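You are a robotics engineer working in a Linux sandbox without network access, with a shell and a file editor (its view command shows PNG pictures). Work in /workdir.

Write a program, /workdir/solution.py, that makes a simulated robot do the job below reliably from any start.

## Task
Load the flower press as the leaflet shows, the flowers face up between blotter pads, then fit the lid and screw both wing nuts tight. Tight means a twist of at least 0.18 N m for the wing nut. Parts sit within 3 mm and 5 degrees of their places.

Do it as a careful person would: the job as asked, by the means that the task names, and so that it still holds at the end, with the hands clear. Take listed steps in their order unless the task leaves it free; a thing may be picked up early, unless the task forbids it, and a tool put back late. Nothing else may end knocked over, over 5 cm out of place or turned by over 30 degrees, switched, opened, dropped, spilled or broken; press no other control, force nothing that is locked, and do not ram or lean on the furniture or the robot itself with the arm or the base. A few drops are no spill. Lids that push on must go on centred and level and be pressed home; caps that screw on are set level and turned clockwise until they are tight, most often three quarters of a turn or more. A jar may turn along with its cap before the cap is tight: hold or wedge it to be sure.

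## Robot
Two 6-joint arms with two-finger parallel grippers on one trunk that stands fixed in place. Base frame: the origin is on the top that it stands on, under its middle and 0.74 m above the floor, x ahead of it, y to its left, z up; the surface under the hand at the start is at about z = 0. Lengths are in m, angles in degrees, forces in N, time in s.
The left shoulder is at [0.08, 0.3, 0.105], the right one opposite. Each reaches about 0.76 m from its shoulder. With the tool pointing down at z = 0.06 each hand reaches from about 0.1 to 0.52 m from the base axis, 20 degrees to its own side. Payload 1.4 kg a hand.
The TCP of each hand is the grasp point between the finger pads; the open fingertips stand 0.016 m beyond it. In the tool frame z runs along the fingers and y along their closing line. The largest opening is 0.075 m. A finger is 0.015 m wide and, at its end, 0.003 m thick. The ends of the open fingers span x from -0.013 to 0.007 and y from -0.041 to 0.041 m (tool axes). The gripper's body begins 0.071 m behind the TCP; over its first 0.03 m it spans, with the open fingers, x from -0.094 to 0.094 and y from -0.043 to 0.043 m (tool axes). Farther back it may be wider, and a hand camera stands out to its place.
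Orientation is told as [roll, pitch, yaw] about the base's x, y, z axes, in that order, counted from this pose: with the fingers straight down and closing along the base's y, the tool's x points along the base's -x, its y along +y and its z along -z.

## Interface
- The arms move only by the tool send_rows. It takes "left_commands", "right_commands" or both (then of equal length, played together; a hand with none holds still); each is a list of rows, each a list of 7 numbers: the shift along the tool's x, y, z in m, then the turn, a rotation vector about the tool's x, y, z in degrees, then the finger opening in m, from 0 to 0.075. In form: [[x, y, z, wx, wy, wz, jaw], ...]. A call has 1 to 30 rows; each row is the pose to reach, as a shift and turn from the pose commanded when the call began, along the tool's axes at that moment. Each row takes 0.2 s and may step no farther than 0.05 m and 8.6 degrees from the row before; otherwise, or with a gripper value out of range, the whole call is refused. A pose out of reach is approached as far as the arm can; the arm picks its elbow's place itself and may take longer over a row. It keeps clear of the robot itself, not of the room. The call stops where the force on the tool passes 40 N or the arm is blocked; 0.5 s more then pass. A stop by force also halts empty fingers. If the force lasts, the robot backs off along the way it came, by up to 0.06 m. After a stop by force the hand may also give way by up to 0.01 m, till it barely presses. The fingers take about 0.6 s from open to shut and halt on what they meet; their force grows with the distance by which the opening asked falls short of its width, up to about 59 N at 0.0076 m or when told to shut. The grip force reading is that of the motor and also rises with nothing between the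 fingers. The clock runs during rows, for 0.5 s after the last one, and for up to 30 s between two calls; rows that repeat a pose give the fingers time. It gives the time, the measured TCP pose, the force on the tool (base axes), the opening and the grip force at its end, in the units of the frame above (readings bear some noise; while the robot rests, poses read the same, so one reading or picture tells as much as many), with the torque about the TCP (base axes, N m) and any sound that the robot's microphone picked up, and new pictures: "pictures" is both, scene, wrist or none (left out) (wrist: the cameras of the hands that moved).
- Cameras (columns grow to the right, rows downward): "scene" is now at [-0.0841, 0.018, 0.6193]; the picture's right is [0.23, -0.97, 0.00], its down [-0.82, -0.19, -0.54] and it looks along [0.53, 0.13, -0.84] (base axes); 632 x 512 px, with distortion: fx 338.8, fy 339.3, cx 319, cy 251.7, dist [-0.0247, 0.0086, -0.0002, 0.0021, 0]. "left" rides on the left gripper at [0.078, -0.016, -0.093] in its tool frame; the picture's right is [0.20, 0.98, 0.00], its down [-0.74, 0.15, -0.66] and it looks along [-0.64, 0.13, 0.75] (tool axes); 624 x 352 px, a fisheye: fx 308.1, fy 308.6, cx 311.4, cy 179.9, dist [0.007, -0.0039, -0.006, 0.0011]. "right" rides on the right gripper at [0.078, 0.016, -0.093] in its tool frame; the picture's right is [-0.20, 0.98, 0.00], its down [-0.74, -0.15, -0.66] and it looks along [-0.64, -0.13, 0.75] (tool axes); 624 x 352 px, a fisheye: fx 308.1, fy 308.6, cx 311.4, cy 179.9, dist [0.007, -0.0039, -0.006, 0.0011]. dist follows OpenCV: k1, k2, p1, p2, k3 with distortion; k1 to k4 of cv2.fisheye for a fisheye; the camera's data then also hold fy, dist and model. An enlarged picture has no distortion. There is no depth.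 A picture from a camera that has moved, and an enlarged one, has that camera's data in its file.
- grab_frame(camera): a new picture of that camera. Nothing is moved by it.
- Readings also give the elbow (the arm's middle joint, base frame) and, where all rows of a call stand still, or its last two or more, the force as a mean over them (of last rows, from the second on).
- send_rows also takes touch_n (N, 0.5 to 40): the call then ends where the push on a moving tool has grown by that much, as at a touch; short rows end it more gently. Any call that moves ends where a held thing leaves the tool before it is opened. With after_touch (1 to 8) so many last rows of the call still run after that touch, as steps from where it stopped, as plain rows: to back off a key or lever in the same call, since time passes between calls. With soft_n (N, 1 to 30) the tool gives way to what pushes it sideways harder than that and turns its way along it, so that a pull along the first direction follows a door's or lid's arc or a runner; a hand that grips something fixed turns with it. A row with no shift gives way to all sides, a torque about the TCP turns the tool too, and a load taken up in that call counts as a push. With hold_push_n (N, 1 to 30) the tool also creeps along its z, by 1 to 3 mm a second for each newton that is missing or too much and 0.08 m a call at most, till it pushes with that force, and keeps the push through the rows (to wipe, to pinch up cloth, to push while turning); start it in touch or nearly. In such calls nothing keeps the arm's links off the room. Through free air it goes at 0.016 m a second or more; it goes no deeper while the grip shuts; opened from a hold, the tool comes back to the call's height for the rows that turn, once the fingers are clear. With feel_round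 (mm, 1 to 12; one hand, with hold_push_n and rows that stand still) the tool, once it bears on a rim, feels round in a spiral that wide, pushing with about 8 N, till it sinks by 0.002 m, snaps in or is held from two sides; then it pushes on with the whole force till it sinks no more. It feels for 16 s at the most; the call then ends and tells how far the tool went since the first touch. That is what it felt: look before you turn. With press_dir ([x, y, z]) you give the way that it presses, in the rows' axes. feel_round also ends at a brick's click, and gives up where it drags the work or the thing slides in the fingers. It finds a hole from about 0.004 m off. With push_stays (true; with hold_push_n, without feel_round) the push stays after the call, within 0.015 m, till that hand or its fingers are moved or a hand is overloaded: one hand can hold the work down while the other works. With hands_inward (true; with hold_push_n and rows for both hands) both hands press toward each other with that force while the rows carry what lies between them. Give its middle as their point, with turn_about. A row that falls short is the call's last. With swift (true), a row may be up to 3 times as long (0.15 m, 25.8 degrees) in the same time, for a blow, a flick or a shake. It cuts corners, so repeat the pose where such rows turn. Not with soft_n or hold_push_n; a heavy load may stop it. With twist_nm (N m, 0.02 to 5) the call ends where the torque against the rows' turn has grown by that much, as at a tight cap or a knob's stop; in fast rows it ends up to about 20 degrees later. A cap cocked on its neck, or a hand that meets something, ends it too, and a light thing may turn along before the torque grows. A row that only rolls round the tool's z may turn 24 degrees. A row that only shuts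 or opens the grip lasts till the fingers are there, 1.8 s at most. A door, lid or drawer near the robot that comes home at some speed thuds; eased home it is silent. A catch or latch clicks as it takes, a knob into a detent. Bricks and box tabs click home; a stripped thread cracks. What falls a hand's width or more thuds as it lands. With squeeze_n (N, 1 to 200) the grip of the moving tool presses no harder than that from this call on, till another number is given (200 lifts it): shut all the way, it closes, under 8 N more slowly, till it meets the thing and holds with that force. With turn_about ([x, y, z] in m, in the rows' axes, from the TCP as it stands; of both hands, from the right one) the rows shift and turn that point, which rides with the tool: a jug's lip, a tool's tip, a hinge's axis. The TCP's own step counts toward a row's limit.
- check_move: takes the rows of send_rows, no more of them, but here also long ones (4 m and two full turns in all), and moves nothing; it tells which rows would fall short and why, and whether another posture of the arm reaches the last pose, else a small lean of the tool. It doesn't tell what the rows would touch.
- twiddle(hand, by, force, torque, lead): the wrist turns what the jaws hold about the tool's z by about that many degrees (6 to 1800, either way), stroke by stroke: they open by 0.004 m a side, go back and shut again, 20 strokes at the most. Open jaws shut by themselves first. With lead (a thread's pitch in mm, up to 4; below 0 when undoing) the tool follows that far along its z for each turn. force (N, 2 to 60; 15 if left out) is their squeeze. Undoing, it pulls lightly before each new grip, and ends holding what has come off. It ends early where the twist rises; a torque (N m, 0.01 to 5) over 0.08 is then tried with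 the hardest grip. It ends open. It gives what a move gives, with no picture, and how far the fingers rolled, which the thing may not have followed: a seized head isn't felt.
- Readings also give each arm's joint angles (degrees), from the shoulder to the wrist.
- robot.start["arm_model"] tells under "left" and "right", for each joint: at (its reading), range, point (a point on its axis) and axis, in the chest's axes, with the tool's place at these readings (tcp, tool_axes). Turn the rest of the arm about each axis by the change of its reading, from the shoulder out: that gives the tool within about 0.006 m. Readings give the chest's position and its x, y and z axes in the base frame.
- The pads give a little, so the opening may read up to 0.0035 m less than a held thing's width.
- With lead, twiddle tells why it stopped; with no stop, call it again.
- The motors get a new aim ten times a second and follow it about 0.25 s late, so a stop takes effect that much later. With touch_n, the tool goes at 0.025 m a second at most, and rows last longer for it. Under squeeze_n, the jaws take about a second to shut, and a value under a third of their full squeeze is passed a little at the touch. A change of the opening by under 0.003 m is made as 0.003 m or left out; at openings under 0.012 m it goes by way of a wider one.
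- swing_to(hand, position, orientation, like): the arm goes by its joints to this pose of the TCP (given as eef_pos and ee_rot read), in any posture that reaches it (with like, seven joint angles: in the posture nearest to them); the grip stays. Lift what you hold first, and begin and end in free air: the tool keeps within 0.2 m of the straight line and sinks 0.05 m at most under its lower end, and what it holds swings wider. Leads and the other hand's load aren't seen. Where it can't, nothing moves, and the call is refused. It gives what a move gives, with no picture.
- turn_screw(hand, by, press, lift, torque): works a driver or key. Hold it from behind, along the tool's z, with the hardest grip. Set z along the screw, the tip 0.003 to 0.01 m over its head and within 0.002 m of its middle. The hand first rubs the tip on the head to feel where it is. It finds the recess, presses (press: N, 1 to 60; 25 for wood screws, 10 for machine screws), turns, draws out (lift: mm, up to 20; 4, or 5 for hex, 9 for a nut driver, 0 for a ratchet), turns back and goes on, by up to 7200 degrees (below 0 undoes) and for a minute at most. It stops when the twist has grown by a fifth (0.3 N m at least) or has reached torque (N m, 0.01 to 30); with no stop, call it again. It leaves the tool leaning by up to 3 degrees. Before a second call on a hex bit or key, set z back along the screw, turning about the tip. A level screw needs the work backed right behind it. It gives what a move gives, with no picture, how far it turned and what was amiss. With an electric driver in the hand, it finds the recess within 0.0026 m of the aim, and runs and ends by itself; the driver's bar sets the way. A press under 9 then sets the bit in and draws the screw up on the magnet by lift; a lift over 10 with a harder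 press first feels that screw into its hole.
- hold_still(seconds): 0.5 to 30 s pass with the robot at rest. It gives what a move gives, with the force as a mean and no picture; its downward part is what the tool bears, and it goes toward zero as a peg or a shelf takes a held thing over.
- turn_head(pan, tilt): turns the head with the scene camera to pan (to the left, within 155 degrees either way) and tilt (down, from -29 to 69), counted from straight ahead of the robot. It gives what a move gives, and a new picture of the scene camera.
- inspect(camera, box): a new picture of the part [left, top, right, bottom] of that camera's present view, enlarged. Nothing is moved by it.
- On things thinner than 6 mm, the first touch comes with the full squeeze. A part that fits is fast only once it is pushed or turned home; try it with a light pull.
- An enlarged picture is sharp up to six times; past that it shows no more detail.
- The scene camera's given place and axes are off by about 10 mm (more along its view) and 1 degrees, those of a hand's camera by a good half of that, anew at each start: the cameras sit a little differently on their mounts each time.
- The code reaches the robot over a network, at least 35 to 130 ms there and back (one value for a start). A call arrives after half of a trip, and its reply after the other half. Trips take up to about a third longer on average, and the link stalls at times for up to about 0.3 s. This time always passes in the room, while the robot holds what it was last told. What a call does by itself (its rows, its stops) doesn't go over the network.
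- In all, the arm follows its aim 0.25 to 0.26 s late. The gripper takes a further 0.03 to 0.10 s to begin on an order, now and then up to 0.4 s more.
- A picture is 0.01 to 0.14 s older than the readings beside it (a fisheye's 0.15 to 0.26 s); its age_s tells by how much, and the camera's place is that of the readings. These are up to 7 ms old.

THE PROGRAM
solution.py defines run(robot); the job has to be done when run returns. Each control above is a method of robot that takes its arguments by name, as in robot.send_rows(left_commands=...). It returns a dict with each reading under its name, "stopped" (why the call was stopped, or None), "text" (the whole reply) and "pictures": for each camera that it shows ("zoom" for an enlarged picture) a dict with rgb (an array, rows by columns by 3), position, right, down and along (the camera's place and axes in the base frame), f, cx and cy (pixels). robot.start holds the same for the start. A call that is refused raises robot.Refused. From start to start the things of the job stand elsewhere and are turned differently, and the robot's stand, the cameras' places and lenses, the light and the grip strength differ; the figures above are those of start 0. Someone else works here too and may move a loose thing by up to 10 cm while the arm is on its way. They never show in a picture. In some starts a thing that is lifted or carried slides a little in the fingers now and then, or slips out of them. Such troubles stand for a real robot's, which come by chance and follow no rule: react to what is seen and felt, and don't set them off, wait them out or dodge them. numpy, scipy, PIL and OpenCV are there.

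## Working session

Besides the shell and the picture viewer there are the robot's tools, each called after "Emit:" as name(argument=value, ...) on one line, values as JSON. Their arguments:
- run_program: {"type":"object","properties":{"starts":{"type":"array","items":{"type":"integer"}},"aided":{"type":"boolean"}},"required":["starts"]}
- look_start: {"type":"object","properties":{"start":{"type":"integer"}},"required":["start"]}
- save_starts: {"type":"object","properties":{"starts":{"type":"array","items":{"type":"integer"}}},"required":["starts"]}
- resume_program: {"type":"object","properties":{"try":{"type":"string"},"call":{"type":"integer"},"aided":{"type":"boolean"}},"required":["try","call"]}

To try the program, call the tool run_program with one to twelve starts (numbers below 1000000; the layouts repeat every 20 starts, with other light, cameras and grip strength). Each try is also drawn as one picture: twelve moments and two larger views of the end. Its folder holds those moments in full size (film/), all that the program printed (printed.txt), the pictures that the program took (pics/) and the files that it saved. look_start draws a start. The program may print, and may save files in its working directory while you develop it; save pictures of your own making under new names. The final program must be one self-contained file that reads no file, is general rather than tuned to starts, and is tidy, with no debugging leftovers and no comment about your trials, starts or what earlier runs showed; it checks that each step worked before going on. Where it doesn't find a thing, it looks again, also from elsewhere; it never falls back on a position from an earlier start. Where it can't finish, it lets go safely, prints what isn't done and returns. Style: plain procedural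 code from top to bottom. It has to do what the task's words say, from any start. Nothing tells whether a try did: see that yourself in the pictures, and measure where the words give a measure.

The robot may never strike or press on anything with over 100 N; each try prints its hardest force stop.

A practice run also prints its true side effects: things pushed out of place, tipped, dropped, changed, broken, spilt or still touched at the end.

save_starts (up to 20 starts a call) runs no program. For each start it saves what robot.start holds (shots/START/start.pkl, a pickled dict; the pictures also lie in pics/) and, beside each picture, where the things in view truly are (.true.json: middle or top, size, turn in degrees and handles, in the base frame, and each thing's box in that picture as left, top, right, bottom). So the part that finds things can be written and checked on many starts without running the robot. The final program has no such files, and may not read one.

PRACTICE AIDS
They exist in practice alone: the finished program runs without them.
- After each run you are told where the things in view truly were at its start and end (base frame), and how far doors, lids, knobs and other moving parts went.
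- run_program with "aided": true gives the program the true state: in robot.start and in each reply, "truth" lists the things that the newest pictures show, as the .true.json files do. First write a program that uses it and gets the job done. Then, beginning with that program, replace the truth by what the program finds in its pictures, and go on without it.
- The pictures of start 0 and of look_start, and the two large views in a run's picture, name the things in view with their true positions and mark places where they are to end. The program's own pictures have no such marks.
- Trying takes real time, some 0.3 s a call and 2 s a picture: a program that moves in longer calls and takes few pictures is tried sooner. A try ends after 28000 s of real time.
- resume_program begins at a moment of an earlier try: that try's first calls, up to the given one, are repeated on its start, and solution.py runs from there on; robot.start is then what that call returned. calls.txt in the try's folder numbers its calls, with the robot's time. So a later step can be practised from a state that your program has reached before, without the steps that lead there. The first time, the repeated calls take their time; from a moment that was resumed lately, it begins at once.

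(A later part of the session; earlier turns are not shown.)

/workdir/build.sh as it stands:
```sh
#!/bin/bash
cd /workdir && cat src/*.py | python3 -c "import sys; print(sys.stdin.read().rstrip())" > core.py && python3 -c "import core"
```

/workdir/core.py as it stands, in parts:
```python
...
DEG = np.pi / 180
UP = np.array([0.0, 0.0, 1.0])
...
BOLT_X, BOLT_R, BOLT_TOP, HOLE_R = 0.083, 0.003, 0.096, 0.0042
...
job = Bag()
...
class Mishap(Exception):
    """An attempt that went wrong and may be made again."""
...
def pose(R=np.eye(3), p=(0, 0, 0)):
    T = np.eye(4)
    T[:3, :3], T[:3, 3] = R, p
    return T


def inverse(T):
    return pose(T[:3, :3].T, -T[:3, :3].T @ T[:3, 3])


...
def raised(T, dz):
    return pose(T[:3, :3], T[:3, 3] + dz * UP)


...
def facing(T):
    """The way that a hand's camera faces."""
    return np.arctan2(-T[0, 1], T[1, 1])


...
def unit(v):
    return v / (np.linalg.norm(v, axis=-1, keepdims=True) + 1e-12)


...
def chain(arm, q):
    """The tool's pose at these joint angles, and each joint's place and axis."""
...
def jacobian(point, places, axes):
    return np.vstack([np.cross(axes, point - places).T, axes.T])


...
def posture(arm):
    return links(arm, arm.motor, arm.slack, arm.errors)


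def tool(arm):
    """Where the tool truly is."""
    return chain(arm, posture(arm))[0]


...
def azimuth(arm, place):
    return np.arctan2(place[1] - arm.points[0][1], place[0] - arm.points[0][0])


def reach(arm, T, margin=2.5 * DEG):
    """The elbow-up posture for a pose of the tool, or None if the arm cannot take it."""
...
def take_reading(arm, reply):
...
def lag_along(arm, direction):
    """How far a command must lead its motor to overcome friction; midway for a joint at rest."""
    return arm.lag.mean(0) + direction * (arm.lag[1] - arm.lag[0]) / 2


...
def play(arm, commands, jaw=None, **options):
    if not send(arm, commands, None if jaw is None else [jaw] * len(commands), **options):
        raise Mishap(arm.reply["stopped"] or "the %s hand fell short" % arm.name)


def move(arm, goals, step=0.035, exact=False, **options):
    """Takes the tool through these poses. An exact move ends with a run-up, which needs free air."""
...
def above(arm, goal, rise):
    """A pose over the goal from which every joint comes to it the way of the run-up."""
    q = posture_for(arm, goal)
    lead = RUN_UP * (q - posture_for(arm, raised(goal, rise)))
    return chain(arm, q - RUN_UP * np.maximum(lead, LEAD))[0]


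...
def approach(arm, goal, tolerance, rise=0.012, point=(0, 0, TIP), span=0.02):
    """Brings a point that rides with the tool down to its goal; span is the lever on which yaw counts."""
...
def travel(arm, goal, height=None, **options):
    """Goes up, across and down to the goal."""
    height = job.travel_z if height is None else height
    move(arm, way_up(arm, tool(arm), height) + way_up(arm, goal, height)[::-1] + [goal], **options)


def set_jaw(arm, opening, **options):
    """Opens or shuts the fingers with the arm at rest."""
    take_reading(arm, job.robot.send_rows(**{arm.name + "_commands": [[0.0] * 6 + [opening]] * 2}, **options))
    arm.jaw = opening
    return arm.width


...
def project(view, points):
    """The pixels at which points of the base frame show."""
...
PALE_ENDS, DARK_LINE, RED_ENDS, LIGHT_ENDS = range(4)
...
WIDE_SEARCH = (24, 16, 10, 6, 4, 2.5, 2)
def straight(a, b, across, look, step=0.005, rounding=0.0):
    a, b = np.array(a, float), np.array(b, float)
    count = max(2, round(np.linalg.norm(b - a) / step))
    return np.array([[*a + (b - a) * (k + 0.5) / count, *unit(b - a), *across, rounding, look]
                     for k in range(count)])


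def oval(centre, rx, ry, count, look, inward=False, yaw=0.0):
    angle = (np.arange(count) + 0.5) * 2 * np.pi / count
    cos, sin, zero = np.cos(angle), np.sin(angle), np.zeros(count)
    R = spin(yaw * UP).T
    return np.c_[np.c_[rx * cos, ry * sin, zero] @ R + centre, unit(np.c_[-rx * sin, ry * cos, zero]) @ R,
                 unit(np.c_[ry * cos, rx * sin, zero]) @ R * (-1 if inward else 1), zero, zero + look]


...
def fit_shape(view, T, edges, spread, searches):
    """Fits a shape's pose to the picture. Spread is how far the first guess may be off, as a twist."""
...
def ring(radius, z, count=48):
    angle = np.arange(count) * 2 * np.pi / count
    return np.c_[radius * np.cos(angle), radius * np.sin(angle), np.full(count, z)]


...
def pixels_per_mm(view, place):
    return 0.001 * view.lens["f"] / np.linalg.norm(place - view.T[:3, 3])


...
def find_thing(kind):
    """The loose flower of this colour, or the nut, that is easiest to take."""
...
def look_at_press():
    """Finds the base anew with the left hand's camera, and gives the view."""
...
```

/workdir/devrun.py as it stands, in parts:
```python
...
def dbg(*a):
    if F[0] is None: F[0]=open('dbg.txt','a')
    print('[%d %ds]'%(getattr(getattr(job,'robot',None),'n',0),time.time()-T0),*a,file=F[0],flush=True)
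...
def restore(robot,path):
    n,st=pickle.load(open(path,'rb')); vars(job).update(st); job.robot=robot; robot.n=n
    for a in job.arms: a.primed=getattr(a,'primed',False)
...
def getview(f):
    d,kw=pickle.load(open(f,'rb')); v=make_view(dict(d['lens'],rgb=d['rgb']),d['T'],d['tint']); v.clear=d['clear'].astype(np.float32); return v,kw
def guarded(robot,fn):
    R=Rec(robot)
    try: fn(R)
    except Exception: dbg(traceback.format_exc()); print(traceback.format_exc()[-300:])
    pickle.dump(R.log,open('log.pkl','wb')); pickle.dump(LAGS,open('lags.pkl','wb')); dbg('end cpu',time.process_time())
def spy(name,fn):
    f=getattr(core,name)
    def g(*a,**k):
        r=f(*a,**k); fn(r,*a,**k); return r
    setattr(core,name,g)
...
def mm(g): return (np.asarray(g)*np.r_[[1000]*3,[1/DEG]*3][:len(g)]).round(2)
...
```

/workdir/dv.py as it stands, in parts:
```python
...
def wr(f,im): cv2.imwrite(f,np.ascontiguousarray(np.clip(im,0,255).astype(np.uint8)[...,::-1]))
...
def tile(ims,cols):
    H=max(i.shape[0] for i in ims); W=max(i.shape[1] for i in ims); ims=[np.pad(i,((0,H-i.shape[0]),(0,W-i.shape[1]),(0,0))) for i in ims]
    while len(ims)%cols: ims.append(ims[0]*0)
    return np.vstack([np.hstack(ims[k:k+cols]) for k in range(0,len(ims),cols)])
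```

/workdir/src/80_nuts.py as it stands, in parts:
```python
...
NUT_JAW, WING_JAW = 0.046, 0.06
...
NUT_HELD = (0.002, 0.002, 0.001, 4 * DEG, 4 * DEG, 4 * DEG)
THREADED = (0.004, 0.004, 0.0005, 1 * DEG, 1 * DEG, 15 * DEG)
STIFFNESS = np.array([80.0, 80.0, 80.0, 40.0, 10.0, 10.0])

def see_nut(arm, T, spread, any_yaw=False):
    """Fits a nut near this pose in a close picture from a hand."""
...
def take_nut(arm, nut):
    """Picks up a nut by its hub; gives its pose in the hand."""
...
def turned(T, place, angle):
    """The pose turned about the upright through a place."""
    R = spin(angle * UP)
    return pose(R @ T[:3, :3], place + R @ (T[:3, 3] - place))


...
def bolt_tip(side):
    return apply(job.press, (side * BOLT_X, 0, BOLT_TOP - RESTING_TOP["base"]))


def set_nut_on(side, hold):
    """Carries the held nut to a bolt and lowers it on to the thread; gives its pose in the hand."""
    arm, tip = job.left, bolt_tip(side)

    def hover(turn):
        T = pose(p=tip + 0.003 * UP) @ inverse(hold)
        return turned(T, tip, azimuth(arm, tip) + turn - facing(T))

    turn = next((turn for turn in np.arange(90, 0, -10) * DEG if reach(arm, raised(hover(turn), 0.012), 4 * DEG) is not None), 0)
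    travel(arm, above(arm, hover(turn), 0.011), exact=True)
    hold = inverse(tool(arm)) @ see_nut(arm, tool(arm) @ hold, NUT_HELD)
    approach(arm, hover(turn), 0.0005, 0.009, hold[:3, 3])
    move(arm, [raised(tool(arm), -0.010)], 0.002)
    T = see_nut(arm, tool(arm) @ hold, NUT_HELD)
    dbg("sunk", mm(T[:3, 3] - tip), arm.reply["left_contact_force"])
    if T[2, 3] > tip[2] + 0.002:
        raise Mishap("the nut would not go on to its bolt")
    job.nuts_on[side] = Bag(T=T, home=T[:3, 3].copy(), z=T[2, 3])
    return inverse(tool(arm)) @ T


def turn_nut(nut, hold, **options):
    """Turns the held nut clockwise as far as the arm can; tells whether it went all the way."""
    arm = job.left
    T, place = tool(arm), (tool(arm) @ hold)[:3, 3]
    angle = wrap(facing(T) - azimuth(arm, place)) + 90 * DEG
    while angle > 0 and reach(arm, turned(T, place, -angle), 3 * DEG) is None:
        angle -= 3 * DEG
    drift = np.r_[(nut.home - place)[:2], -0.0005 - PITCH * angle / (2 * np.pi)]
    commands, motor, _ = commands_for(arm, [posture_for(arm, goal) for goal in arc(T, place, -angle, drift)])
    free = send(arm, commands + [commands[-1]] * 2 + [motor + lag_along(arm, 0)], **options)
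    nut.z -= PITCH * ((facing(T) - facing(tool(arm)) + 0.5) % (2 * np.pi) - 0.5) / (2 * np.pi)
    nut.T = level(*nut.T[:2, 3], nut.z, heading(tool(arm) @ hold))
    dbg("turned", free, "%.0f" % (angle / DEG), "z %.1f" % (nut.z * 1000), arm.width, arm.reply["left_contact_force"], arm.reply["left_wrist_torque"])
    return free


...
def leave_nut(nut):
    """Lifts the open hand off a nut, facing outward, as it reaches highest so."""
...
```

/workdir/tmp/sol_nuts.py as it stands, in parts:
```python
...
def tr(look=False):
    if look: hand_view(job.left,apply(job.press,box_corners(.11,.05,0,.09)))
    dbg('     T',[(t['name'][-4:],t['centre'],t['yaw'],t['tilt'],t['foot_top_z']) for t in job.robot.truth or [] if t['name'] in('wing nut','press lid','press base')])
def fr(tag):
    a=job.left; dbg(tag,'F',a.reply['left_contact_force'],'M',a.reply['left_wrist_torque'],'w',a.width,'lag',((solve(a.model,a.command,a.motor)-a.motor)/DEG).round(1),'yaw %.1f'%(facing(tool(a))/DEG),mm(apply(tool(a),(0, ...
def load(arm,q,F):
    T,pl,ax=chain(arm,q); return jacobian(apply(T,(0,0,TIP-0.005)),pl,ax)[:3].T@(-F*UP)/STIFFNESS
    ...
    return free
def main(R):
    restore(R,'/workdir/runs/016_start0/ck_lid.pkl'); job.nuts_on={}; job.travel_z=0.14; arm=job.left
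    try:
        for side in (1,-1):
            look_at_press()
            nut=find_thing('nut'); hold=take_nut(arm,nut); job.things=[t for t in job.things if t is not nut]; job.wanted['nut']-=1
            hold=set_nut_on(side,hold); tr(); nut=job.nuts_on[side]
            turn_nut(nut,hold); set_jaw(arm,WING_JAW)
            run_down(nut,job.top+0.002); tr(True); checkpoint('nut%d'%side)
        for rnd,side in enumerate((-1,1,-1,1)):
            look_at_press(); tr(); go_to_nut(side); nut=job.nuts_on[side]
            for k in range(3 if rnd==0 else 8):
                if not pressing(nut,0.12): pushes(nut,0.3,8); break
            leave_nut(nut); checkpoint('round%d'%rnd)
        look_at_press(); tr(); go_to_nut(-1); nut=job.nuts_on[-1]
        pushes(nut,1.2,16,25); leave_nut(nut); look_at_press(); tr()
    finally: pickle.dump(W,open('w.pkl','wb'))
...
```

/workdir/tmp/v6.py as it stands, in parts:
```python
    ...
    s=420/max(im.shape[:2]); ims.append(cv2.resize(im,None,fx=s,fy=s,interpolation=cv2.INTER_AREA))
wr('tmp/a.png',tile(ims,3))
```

```bash
cd /workdir && python3 - <<'E'
s=open('src/80_nuts.py').read()
s=s.replace("STIFFNESS = np.array([80.0, 80.0, 80.0, 40.0, 10.0, 10.0])","STIFFNESS = 80.0\nBEARERS = np.array([0, 1, 1, 0, 0, 0])")
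a=s.index('def set_nut_on'); b=s.index('def turn_nut')
s=s[:a]+'''def bearing_down(arm, force):
    """By how much shoulder and elbow must be commanded on for the hand to press down with a force."""
    T, places, axes = chain(arm, posture(arm))
    torque = -force * BEARERS * jacobian(T[:3, 3], places, axes)[2]
    return torque / STIFFNESS + lag_along(arm, np.sign(torque)) - lag_along(arm, 0)


def wiggle(arm, width):
    """Presses down lightly while the wrist goes round twice, so that a nut finds the bolt's tip."""
    rest = arm.motor + lag_along(arm, 0)
    sway, push = lag_along(arm, 1) - lag_along(arm, 0) + width, bearing_down(arm, 5)
    rounds = [rest + push + sway * (0, 0, 0, np.cos(angle), np.sin(angle), 0) for angle in np.arange(20) * 36 * DEG]
    play(arm, [rest + push] * 2 + rounds + [rest + push] * 2)
    play(arm, [arm.motor + lag_along(arm, 0)])


def set_nut_on(side, hold, aside=np.zeros(3)):
    """Carries the held nut to a bolt and lowers it on to the thread; gives its pose in the hand."""
    arm, tip = job.left, bolt_tip(side) + aside

    def hover(turn):
        T = pose(p=tip + 0.003 * UP) @ inverse(hold)
        return turned(T, tip, azimuth(arm, tip) + turn - facing(T))

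    turn = next((turn for turn in np.arange(90, 0, -10) * DEG if reach(arm, raised(hover(turn), 0.012), 4 * DEG) is not None), 0)
    travel(arm, above(arm, hover(turn), 0.011), exact=True)
    hold = inverse(tool(arm)) @ see_nut(arm, tool(arm) @ hold, NUT_HELD)
    approach(arm, hover(turn), 0.0005, 0.009, hold[:3, 3])
    move(arm, [raised(tool(arm), -0.008)], 0.002)
    for width in np.array([0.1, 0.4, 0.8, 1.2]) * DEG:
        dbg("sunk", mm((tool(arm) @ hold)[:3, 3] - tip), arm.reply["left_contact_force"])
        if (tool(arm) @ hold)[2, 3] < tip[2] - 0.0024:
            break
        wiggle(arm, width)
    T = see_nut(arm, tool(arm) @ hold, NUT_HELD)
    dbg("sunk", mm(T[:3, 3] - tip), arm.reply["left_contact_force"])
    if T[2, 3] > tip[2] - 0.002:
        raise Mishap("the nut would not go on to its bolt")
    job.nuts_on[side] = Bag(T=T, home=T[:3, 3].copy(), z=T[2, 3])
    return inverse(tool(arm)) @ T


'''+s[b:]
open('src/80_nuts.py','w').write(s)
s=open('tmp/sol_nuts.py').read()
s=s[:s.index('def main(R)')]+'''def w(r,*a): fr('wiggled'); tr(True)
spy('wiggle',w)
def main(R):
    restore(R,'/workdir/runs/016_start0/ck_lid.pkl'); job.nuts_on={}; job.travel_z=0.14; arm=job.left
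    for side,aside in ((1,(.0008,0,0)),(-1,(0,-.0015,0))):
        look_at_press()
        nut=find_thing('nut'); hold=take_nut(arm,nut); job.things=[t for t in job.things if t is not nut]; job.wanted['nut']-=1
        hold=set_nut_on(side,hold,np.array(aside)); tr(); nut=job.nuts_on[side]; fr('on')
        turn_nut(nut,hold); set_jaw(arm,WING_JAW); tr(True); leave_nut(nut)
def run(robot): guarded(robot,main)
'''
open('solution.py','w').write(s)
E
./build.sh; cat > tmp/nl.sh <<'E'
cut -c1-330 /workdir/runs/$1/dbg.txt | grep -v "glide\|  File\|^   *[~^]" | sed -e "s/('base', //; s/(' lid', /L/; s/(' nut', /N/g; s/, \[0.008, 0.096\])//; s/N\[0.217, 0.07, 0.017\].*//; s/0\.\([0-9]\)/.\1/g"
E
chmod +x tmp/nl.sh
```

```text
(no output)
```

Emit:
resume_program(try="016_start0", call=377, aided=true)

```text
start 0: the program ran to its end; ended at 1014 s after 27 calls; force stops 0; side effects: press nut0 is still touched; picture: runs/021_start0/film.png
truly, at the start (base frame, m): press base middle [0.327, 0.12, 0.052], turned -90.0 degrees; blotter pad middle [0.191, 0.36, 0.019], turned -90.0 degrees; yellow chrysanthemum head middle [0.218, -0.026, 0.013], turned 138.0 degrees; yellow chrysanthemum head middle [0.493, -0.238, 0.008], turned -89.0 degrees; yellow chrysanthemum head middle [0.149, 0.006, 0.011], turned -134.0 degrees; blotter pad middle [0.275, 0.36, 0.019], turned -90.0 degrees; purple aster head middle [0.377, -0.24, 0.009], turned 158.0 degrees; purple aster head middle [0.335, -0.025, 0.013], turned -74.0 degrees; purple aster head middle [0.478, -0.151, 0.013], turned -167.0 degrees; blotter pad middle [0.359, 0.36, 0.019], turned -90.0 degrees; pink daisy head middle [0.385, -0.174, 0.013], turned -83.0 degrees; pink daisy head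 middle [0.322, -0.117, 0.013], turned 149.0 degrees; pink daisy head middle [0.418, -0.074, 0.013], turned 89.0 degrees; blotter pad middle [0.443, 0.36, 0.019], turned -90.0 degrees; press lid middle [0.439, 0.12, 0.014], turned -90.0 degrees; wing nut middle [0.219, 0.153, 0.017], turned -133.0 degrees
truly, at the end (base frame, m): press base middle [0.327, 0.12, 0.052], turned -90.0 degrees; blotter pad middle [0.328, 0.12, 0.071], turned 90.0 degrees; blotter pad middle [0.328, 0.12, 0.057], turned -90.0 degrees; blotter pad middle [0.327, 0.119, 0.042], turned -90.0 degrees; blotter pad middle [0.328, 0.119, 0.027], turned -90.0 degrees; press lid middle [0.327, 0.12, 0.08], turned -90.0 degrees; wing nut middle [0.328, 0.036, 0.105], turned -144.0 degrees; wing nut middle [0.217, 0.07, 0.017], turned -70.0 degrees; yellow t-shirt middle [0.279, -0.373, 0.032], its own corners (two of the hem, then the upper outer ends) [[0.275, -0.294, 0.001], [0.283, -0.366, 0.001], [0.181, -0.422, 0.001], [0.356, -0.318, 0.001]], the middle of its top edge [0.257, -0.457, 0.005], 20% lying open; press board middle [0.317, 0.12, 0.008], turned -90.0 degrees; press leaflet middle [0.592, 0.12, 0.133], turned -90.0 degrees
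R)
         ~~^^^
  File "solution.py", line 49, in main
    hold=set_nut_on(side,hold,np.array(aside)); tr(); nut=job.nuts_on[side]; fr('on')
  File "/workdir/core.py", line 1874, in set_nut_on
    raise Mishap("the nut would not go on to its bolt")
core.Mishap: the nut would not go on to its bolt
```

```bash
cd /workdir; tmp/nl.sh 021_start0 | head -70
```

```text
[379 3s] press 1.00 58 [-.23 -.33  .24 -.06  0.    0.  ]
[382 7s] nut .99 1.00 [ .35  2.06  .07  .17 -.16 89.47] [22.35 154.06   8.07] yaw 47
[384 12s] nut .96 1.00 [ .15 -.91  .03 -.1  -.2  -.4 ] [22.5  153.16   8.1 ] yaw 46
[384 12s] grip cost .2 lean 12
[388 22s] nut .96 1.00 [-.05  .46 -.21  .47  1.28  1.43] [33.72  39.51 116.91] yaw 37
[391 32s] sunk [-.5  -.26 -.32] [2.4, -2.7, 2.3]
[393 47s] wiggled F [-2.6, 1.7, -1.8] M [-.03, -.03, -.01] w .0141 lag [-0.   .2 -.5  .2  .4  0. ] yaw 35.6 [329.94  36.13  97.95]
[394 48s]      T [[.327, .12, .052], -9.0, 0, L[.327, .12, .08], -9.0, 0, [.074, .086]), N[.329, .037, .105], -144.0, 1, [.096, .114]), 
[394 48s] sunk [-.38 -.36 -.33] [-2.6, 1.7, -1.8]
[396 61s] wiggled F [.6, -.3, 1.1] M [.05, .01, -.01] w .0141 lag [-.1  .1 -.4  .2  .4 -0. ] yaw 35.6 [330.    35.89  98.05]
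[397 62s]      T [[.327, .12, .052], -9.0, 0, L[.327, .12, .08], -9.0, 0, [.074, .086]), N[.329, .037, .105], -144.0, 1, [.096, .114]), 
[397 62s] sunk [-.32 -.6  -.23] [.6, -.3, 1.1]
[399 78s] wiggled F [-.3, 1.4, -.6] M [.07, .0, -.04] w .0141 lag [-.1  .2 -.5  .3  .3 -0. ] yaw 35.6 [33.07  35.82  97.95]
[400 79s]      T [[.327, .12, .052], -9.0, 0, L[.327, .12, .08], -9.0, 0, [.074, .086]), N[.328, .036, .105], -144.0, 1, [.096, .114]), 
[400 79s] sunk [-.25 -.67 -.33] [-.3, 1.4, -.6]
[402 94s] wiggled F [.1, -.1, .7] M [.02, -.03, -.04] w .0141 lag [ 0.   .2 -.5  .2  .4 -0. ] yaw 35.6 [329.92  35.82  97.84]
[403 95s]      T [[.327, .12, .052], -9.0, 0, L[.327, .12, .08], -9.0, 0, [.074, .086]), N[.328, .036, .105], -144.0, 1, [.096, .114]), 
[404 96s] nut .97 1.00 [-.06  .19 -.09  .48  .89  .21] [329.32  36.06  95.47] yaw 37
[404 96s] sunk [-.45 -.47 -.53] [.1, -.1, .7]
[404 96s] Traceback (most recent call last):
    try: fn(R)
    hold=set_nut_on(side,hold,np.array(aside)); tr(); nut=job.nuts_on[side]; fr('on')
    raise Mishap("the nut would not go on to its bolt")
core.Mishap: the nut would not go on to its bolt

[404 96s] end cpu 1.251368863
```

```bash
cd /workdir && sed -i 's/; s\/0\\.\\(\[0-9\]\\)\/.\\1\/g//' tmp/nl.sh && cat tmp/nl.sh && python3 - <<'E'
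s=open('solution.py').read()
s=s.replace("spy('wiggle',w)",'''def wig(arm,width):
    down=(tool(arm)[:3,:3].T@-UP).tolist()
    r=job.robot.send_rows(left_commands=[[0.]*6+[arm.jaw]]*3,hold_push_n=6,feel_round=3,press_dir=down); take_reading(arm,r); dbg(r['text'][:900]); fr('felt'); tr(True)
    r=job.robot.hold_still(seconds=1.); take_reading(arm,r); fr('still')
core.wiggle=wig''')
s=s.replace("turn_nut(nut,hold); set_jaw(arm,WING_JAW); tr(True); leave_nut(nut)","set_jaw(arm,WING_JAW); fr('open'); tr(True); move(arm,[raised(tool(arm),0.01)]); fr('up'); arm.in_step=False; leave_nut(nut)")
open('solution.py','w').write(s)
E
```

```text
cut -c1-330 /workdir/runs/$1/dbg.txt | grep -v "glide\|  File\|^   *[~^]" | sed -e "s/('base', //; s/(' lid', /L/; s/(' nut', /N/g; s/, \[0.008, 0.096\])//; s/N\[0.217, 0.07, 0.017\].*//"
```

Emit:
resume_program(try="016_start0", call=377, aided=true)

```text
start 0: the program ran to its end; ended at 1063 s after 27 calls; force stops 0; side effects: press nut0 is still touched; picture: runs/022_start0/film.png
truly, at the start (base frame, m): press base middle [0.327, 0.12, 0.052], turned -90.0 degrees; blotter pad middle [0.191, 0.36, 0.019], turned -90.0 degrees; yellow chrysanthemum head middle [0.218, -0.026, 0.013], turned 138.0 degrees; yellow chrysanthemum head middle [0.493, -0.238, 0.008], turned -89.0 degrees; yellow chrysanthemum head middle [0.149, 0.006, 0.011], turned -134.0 degrees; blotter pad middle [0.275, 0.36, 0.019], turned -90.0 degrees; purple aster head middle [0.377, -0.24, 0.009], turned 158.0 degrees; purple aster head middle [0.335, -0.025, 0.013], turned -74.0 degrees; purple aster head middle [0.478, -0.151, 0.013], turned -167.0 degrees; blotter pad middle [0.359, 0.36, 0.019], turned -90.0 degrees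; pink daisy head middle [0.385, -0.174, 0.013], turned -83.0 degrees; pink daisy head middle [0.322, -0.117, 0.013], turned 149.0 degrees; pink daisy head middle [0.418, -0.074, 0.013], turned 89.0 degrees; blotter pad middle [0.443, 0.36, 0.019], turned -90.0 degrees; press lid middle [0.439, 0.12, 0.014], turned -90.0 degrees; wing nut middle [0.219, 0.153, 0.017], turned -133.0 degrees
truly, at the end (base frame, m): press base middle [0.328, 0.119, 0.052], turned -90.0 degrees; blotter pad middle [0.329, 0.119, 0.071], turned 90.0 degrees; blotter pad middle [0.329, 0.119, 0.056], turned -90.0 degrees; blotter pad middle [0.328, 0.118, 0.042], turned -90.0 degrees; blotter pad middle [0.329, 0.118, 0.027], turned -90.0 degrees; press lid middle [0.328, 0.119, 0.08], turned -90.0 degrees; wing nut middle [0.33, 0.035, 0.105], turned -135.0 degrees; wing nut middle [0.217, 0.07, 0.017], turned -70.0 degrees; yellow t-shirt middle [0.279, -0.373, 0.032], its own corners (two of the hem, then the upper outer ends) [[0.275, -0.294, 0.001], [0.283, -0.366, 0.001], [0.181, -0.422, 0.001], [0.356, -0.318, 0.001]], the middle of its top edge [0.257, -0.457, 0.005], 20% lying open; press board middle [0.317, 0.12, 0.008], turned -90.0 degrees; press leaflet middle [0.592, 0.12, 0.133], turned -90.0 degrees
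R)
         ~~^^^
  File "solution.py", line 53, in main
    hold=set_nut_on(side,hold,np.array(aside)); tr(); nut=job.nuts_on[side]; fr('on')
  File "/workdir/core.py", line 1874, in set_nut_on
    raise Mishap("the nut would not go on to its bolt")
core.Mishap: the nut would not go on to its bolt
```

```bash
cd /workdir; tmp/nl.sh 022_start0 | grep -v "^left_\|^right_\|^chest\|^head" | head -70
```

```text
[379 2s] press 1.00 58 [-0.35  0.04  0.28 -0.06  0.01 -0.03]
[382 6s] nut 0.99 1.00 [ 0.31  2.09  0.07  0.17 -0.15 89.46] [220.31 154.09   8.07] yaw 47
[384 11s] nut 0.96 1.00 [ 0.38 -0.74  0.02 -0.05 -0.2  -0.22] [220.69 153.35   8.09] yaw 47
[384 11s] grip cost 0.2 lean 12
[388 20s] nut 0.96 1.00 [-0.34  0.28 -0.26  0.32  1.14  1.05] [329.84  39.65 116.92] yaw 47
[391 29s] sunk [-0.12 -0.2  -0.3 ] [1.2, -0.3, 2.6]
[392 68s] !! call 392 send_rows None [('the left tool went since the first touch', [0.0003, -0.0006, 0.0])]
[392 68s] time: 1004.5
left joints allow a turn about the tool's z of: [220.0, -20.0]
the left tool went since the first touch: [0.0003, -0.0006, 0.0]
[392 68s] felt F [4.1, -3.3, 11.4] M [0.1, 0.02, 0.09] w 0.0141 lag [-0.1  2.8 -3.7  3.5  0.4  0.2] yaw 45.7 [330.68  35.65  97.84]
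[393 69s]      T [[0.327, 0.12, 0.052], -90.0, 0, L[0.327, 0.12, 0.08], -90.0, 0, [0.074, 0.086]), N[0.329, 0.036, 0.105], -134.0, 4, [0.096, 0.114]), 
[394 72s] still F [3.5, -3.6, 12.5] M [0.08, 0.04, 0.08] w 0.0141 lag [-0.1  2.9 -3.9  3.7  0.5  0.3] yaw 45.7 [330.74  35.61  97.74]
[394 72s] sunk [ 0.51 -1.56 -0.82] [3.5, -3.6, 12.5]
[395 110s] !! call 395 send_rows None [('the left tool went since the first touch', [0.0002, -0.0004, 0.0])]
[395 110s] time: 1023.2
left joints allow a turn about the tool's z of: [220.0, -20.0]
the left tool went since the first touch: [0.0002, -0.0004, 0.0]
[395 110s] felt F [2.8, -3.9, 13.7] M [0.12, 0.05, 0.06] w 0.0141 lag [ 0.1  3.7 -5.2  5.1  0.5  0.6] yaw 45.5 [331.13  35.24  97.25]
[396 111s]      T [[0.327, 0.119, 0.052], -90.0, 0, L[0.328, 0.119, 0.08], -90.0, 0, [0.074, 0.086]), N[0.329, 0.036, 0.105], -135.0, 4, [0.096, 0.114]), 
[397 115s] still F [3.0, -2.7, 14.1] M [0.07, 0.05, 0.07] w 0.0141 lag [ 0.1  3.7 -5.2  5.1  0.5  0.6] yaw 45.5 [331.13  35.24  97.25]
[397 115s] sunk [ 0.93 -1.95 -1.31] [3.0, -2.7, 14.1]
[398 156s] !! call 398 send_rows None [('the left tool went since the first touch', [0.0002, -0.0004, 0.0])]
[398 156s] time: 1041.9
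left joints allow a turn about the tool's z of: [220.0, -20.0]
the left tool went since the first touch: [0.0002, -0.0004, 0.0]
[398 156s] felt F [3.9, -1.6, 14.5] M [0.14, 0.08, 0.02] w 0.0141 lag [-0.2  4.  -5.7  5.5  0.5 -0.3] yaw 45.9 [330.95  34.97  97.36]
[399 157s]      T [[0.328, 0.119, 0.052], -90.0, 0, L[0.328, 0.119, 0.08], -90.0, 0, [0.074, 0.086]), N[0.33, 0.035, 0.105], -134.0, 5, [0.096, 0.115]), 
[400 162s] still F [3.9, -1.9, 14.3] M [0.08, 0.06, 0.01] w 0.0141 lag [-0.2  4.1 -5.8  5.7  0.5 -0.3] yaw 45.9 [330.96  34.84  97.37]
[400 162s] sunk [ 0.78 -2.37 -1.19] [3.9, -1.9, 14.3]
[401 199s] !! call 401 send_rows None [('the left tool went since the first touch', [0.0, -0.0004, 0.0])]
[401 199s] time: 1060.6
left joints allow a turn about the tool's z of: [220.0, -20.0]
the left tool went since the first touch: [0.0, -0.0004, 0.0]
[401 199s] felt F [1.0, -2.8, 13.8] M [0.16, 0.04, -0.01] w 0.0141 lag [ 0.1  4.  -5.7  5.9  0.4  0.6] yaw 45.4 [331.7   34.16  97.11]
[402 200s]      T [[0.328, 0.119, 0.052], -90.0, 0, L[0.328, 0.119, 0.08], -90.0, 0, [0.074, 0.086]), N[0.33, 0.035, 0.105], -135.0, 5, [0.096, 0.115]), 
[403 204s] still F [1.6, -2.5, 14.1] M [0.12, 0.04, -0.02] w 0.0141 lag [ 0.1  4.1 -5.8  6.   0.4  0.5] yaw 45.4 [331.66  34.19  97.12]
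[404 205s] nut 0.97 1.00 [0.09 0.26 0.   0.96 1.04 0.29] [331.2   34.14  94.55] yaw 47
[404 205s] sunk [ 1.57 -2.76 -1.45] [1.6, -2.5, 14.1]
[404 205s] Traceback (most recent call last):
    try: fn(R)
    hold=set_nut_on(side,hold,np.array(aside)); tr(); nut=job.nuts_on[side]; fr('on')
    raise Mishap("the nut would not go on to its bolt")
core.Mishap: the nut would not go on to its bolt

[404 205s] end cpu 1.284988483
```

```bash
cd /workdir; cat > tmp/n4.py <<'E'
from devrun import *
n,st=pickle.load(open('runs/016_start0/ck_lid.pkl','rb')); vars(job).update(st)
ims=[]
for f,side in (('017_start0/views/0390',-1),('018_start0/views/0389',1),('019_start0/views/0432',-1),('022_start0/views/0388',1)):
    v,kw=getview(glob.glob('runs/'+f+'*')[0]); tip=bolt_tip(side); c=project(v,tip-0.003*UP).astype(int)
    print(pixels_per_mm(v,tip),v.rgb.shape)
    sl=(slice(c[1]-50,c[1]+50),slice(c[0]-50,c[0]+50))
    im=np.clip(((v.rgb-4)/255.)**.7*270,0,255)[sl]; ims.append(cv2.resize(im.astype(np.uint8),None,fx=3,fy=3,interpolation=cv2.INTER_CUBIC))
    for a in project(v,np.vstack([ring(.003,-.001,24),ring(.002,0,16)])+tip): cv2.circle(ims[-1],tuple(int(x) for x in ((a-c+50+.5)*3)),0,(0,255,0),-1)
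    for ch in (v.red,v.yellow): ims.append(cv2.resize(np.repeat(np.clip(128+ch[sl]*350,0,255)[...,None],3,2).astype(np.uint8),None,fx=3,fy=3,interpolation=cv2.INTER_NEAREST))
ims=[ims[k*3+j] for j in range(3) for k in range(4)]
wr('tmp/a.png',tile(ims,4))
E
python3 tmp/n4.py
```

```text
6.7151612593837795 (624, 624, 3)
5.679267095626651 (624, 624, 3)
6.668583823131812 (624, 624, 3)
5.5985905081729435 (624, 624, 3)
```

View /workdir/tmp/a.png

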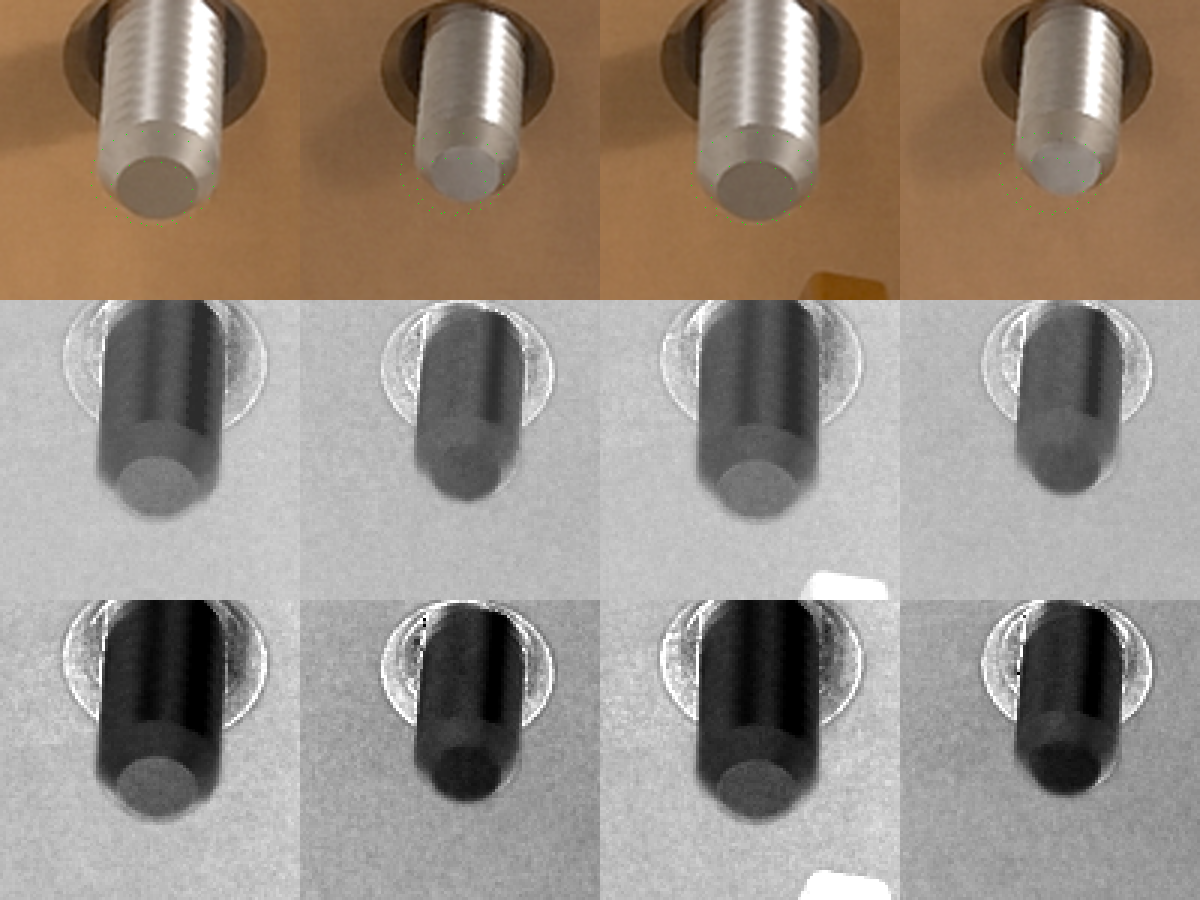

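```bash
cd /workdir && python3 - <<'E'
s=open('src/80_nuts.py').read()
s=s.replace('''def bearing_down(''','''def see_bolt(view, tip):
    """Where the tip of a bolt truly is, by its steel against the lid."""
    away = unit((tip - view.T[:3, 3]) * [1, 1, 0])
    end = oval((0, 0, 0), 0.0019, 0.0019, 30, RED_ENDS, True)
    edges = [straight(-0.007 * UP, -0.002 * UP, side * np.cross(away, UP), RED_ENDS, 0.0005, -0.95 * BOLT_R) for side in (-1, 1)]
    fit = fit_shape(view, pose(p=tip), np.vstack(edges + [end[unit(end[:, :3]) @ away > 0.6]]),
                    (0.003, 0.003, 1e-5, 1e-3, 1e-3, 1e-3), WIDE_SEARCH)
    dbg("bolt %.2f" % fit.share, fit.count, mm(fit.T[:3, 3] - tip))
    if fit.share < 0.6 or fit.count < 18:
        raise Mishap("the bolt is not where it was")
    return fit.T[:3, 3]


def bearing_down(''')
open('src/80_nuts.py','w').write(s)
E
./build.sh; cat > tmp/n5.py <<'E'
from devrun import *
core.dbg=print
n,st=pickle.load(open('runs/016_start0/ck_lid.pkl','rb')); vars(job).update(st)
ims=[]
for run,a,b,side,res in (('017',390,399,-1,'in'),('018',389,399,1,'chamfer'),('019',389,400,1,'in'),('019',432,437,-1,'in'),('020',389,397,1,'chamfer'),('021',388,404,1,'flat'),('022',388,404,1,'flat')):
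    v,kw=getview(glob.glob('runs/%s_start0/views/%04d*'%(run,a))[0]); tip=see_bolt(v,bolt_tip(side))
    v2,kw2=getview(glob.glob('runs/%s_start0/views/%04d*'%(run,b))[0]); away=unit((tip-v.T[:3,3])*[1,1,0]); lat=np.cross(away,UP)
    d=kw2['T'][:3,3]-tip; d0=kw2['T0'][:3,3]-tip
    print('   ',run,res,'along %.2f lateral %.2f z %.2f'%(d@away*1e3,d@lat*1e3,d[2]*1e3),' by hold: %.2f %.2f'%(d0@away*1e3,d0@lat*1e3))
    c=project(v,tip-0.003*UP).astype(int); im=cv2.resize(np.clip(((v.rgb-4)/255.)**.7*270,0,255)[c[1]-50:c[1]+50,c[0]-50:c[0]+50].astype(np.uint8),None,fx=3,fy=3,interpolation=cv2.INTER_CUBIC)
    for a in project(v,np.vstack([ring(.00285,-.0018,24),ring(.0019,0,16)])+tip): cv2.circle(im,tuple(int(x) for x in ((a-c+50+.5)*3)),1,(0,255,0),-1)
    ims.append(im)
wr('tmp/a.png',tile(ims[:4],4))
E
python3 tmp/n5.py
```

```text
bolt 0.66 19 [-0.45 -0.28  0.  ]
    017 in along 0.64 lateral -0.30 z -3.17  by hold: 0.28 0.19
bolt 0.69 20 [-1.03 -0.3   0.  ]
    018 chamfer along 0.56 lateral 0.00 z -1.36  by hold: 0.51 0.06
bolt 0.66 19 [-0.58  0.08  0.  ]
    019 in along 0.37 lateral -0.14 z -4.50  by hold: 0.29 -0.03
bolt 0.66 19 [-0.37 -0.09  0.  ]
    019 in along 0.11 lateral -0.30 z -3.25  by hold: -0.22 -0.12
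bolt 0.69 20 [-0.79 -0.25  0.  ]
    020 chamfer along 0.36 lateral 0.37 z -1.01  by hold: 0.26 0.47
bolt 0.69 20 [-1.38 -0.44  0.  ]
    021 flat along 0.83 lateral 1.30 z -0.53  by hold: 0.74 1.48
bolt 0.69 20 [-1.44 -0.53  0.  ]
    022 flat along 0.23 lateral 4.06 z -1.45  by hold: -0.03 4.14
```

View /workdir/tmp/a.png

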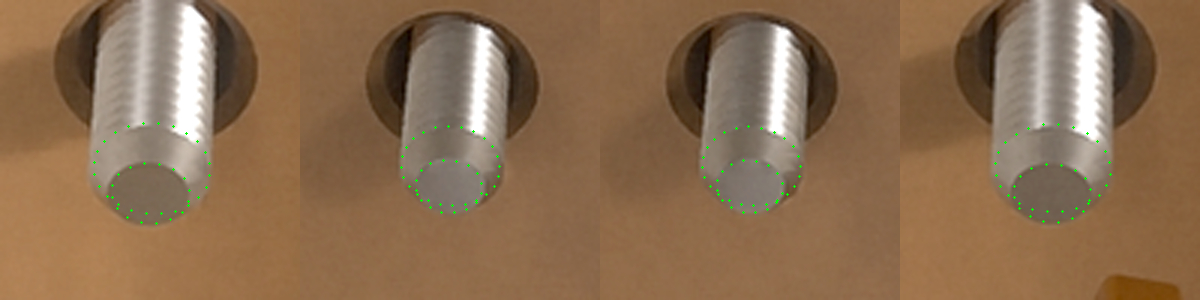

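```bash
cd /workdir && wc -l src/*.py && cat build.sh
```

```text
   55 src/00_head.py
   80 src/10_geom.py
  345 src/20_arm.py
  138 src/30_cam.py
  147 src/40_edges.py
  185 src/45_small.py
  211 src/50_calib.py
  185 src/55_bench.py
  222 src/60_slabs.py
  196 src/70_flowers.py
  195 src/80_nuts.py
   14 src/90_run.py
 1973 total
#!/bin/bash
cd /workdir && cat src/*.py | python3 -c "import sys; print(sys.stdin.read().rstrip())" > core.py && python3 -c "import core"
```

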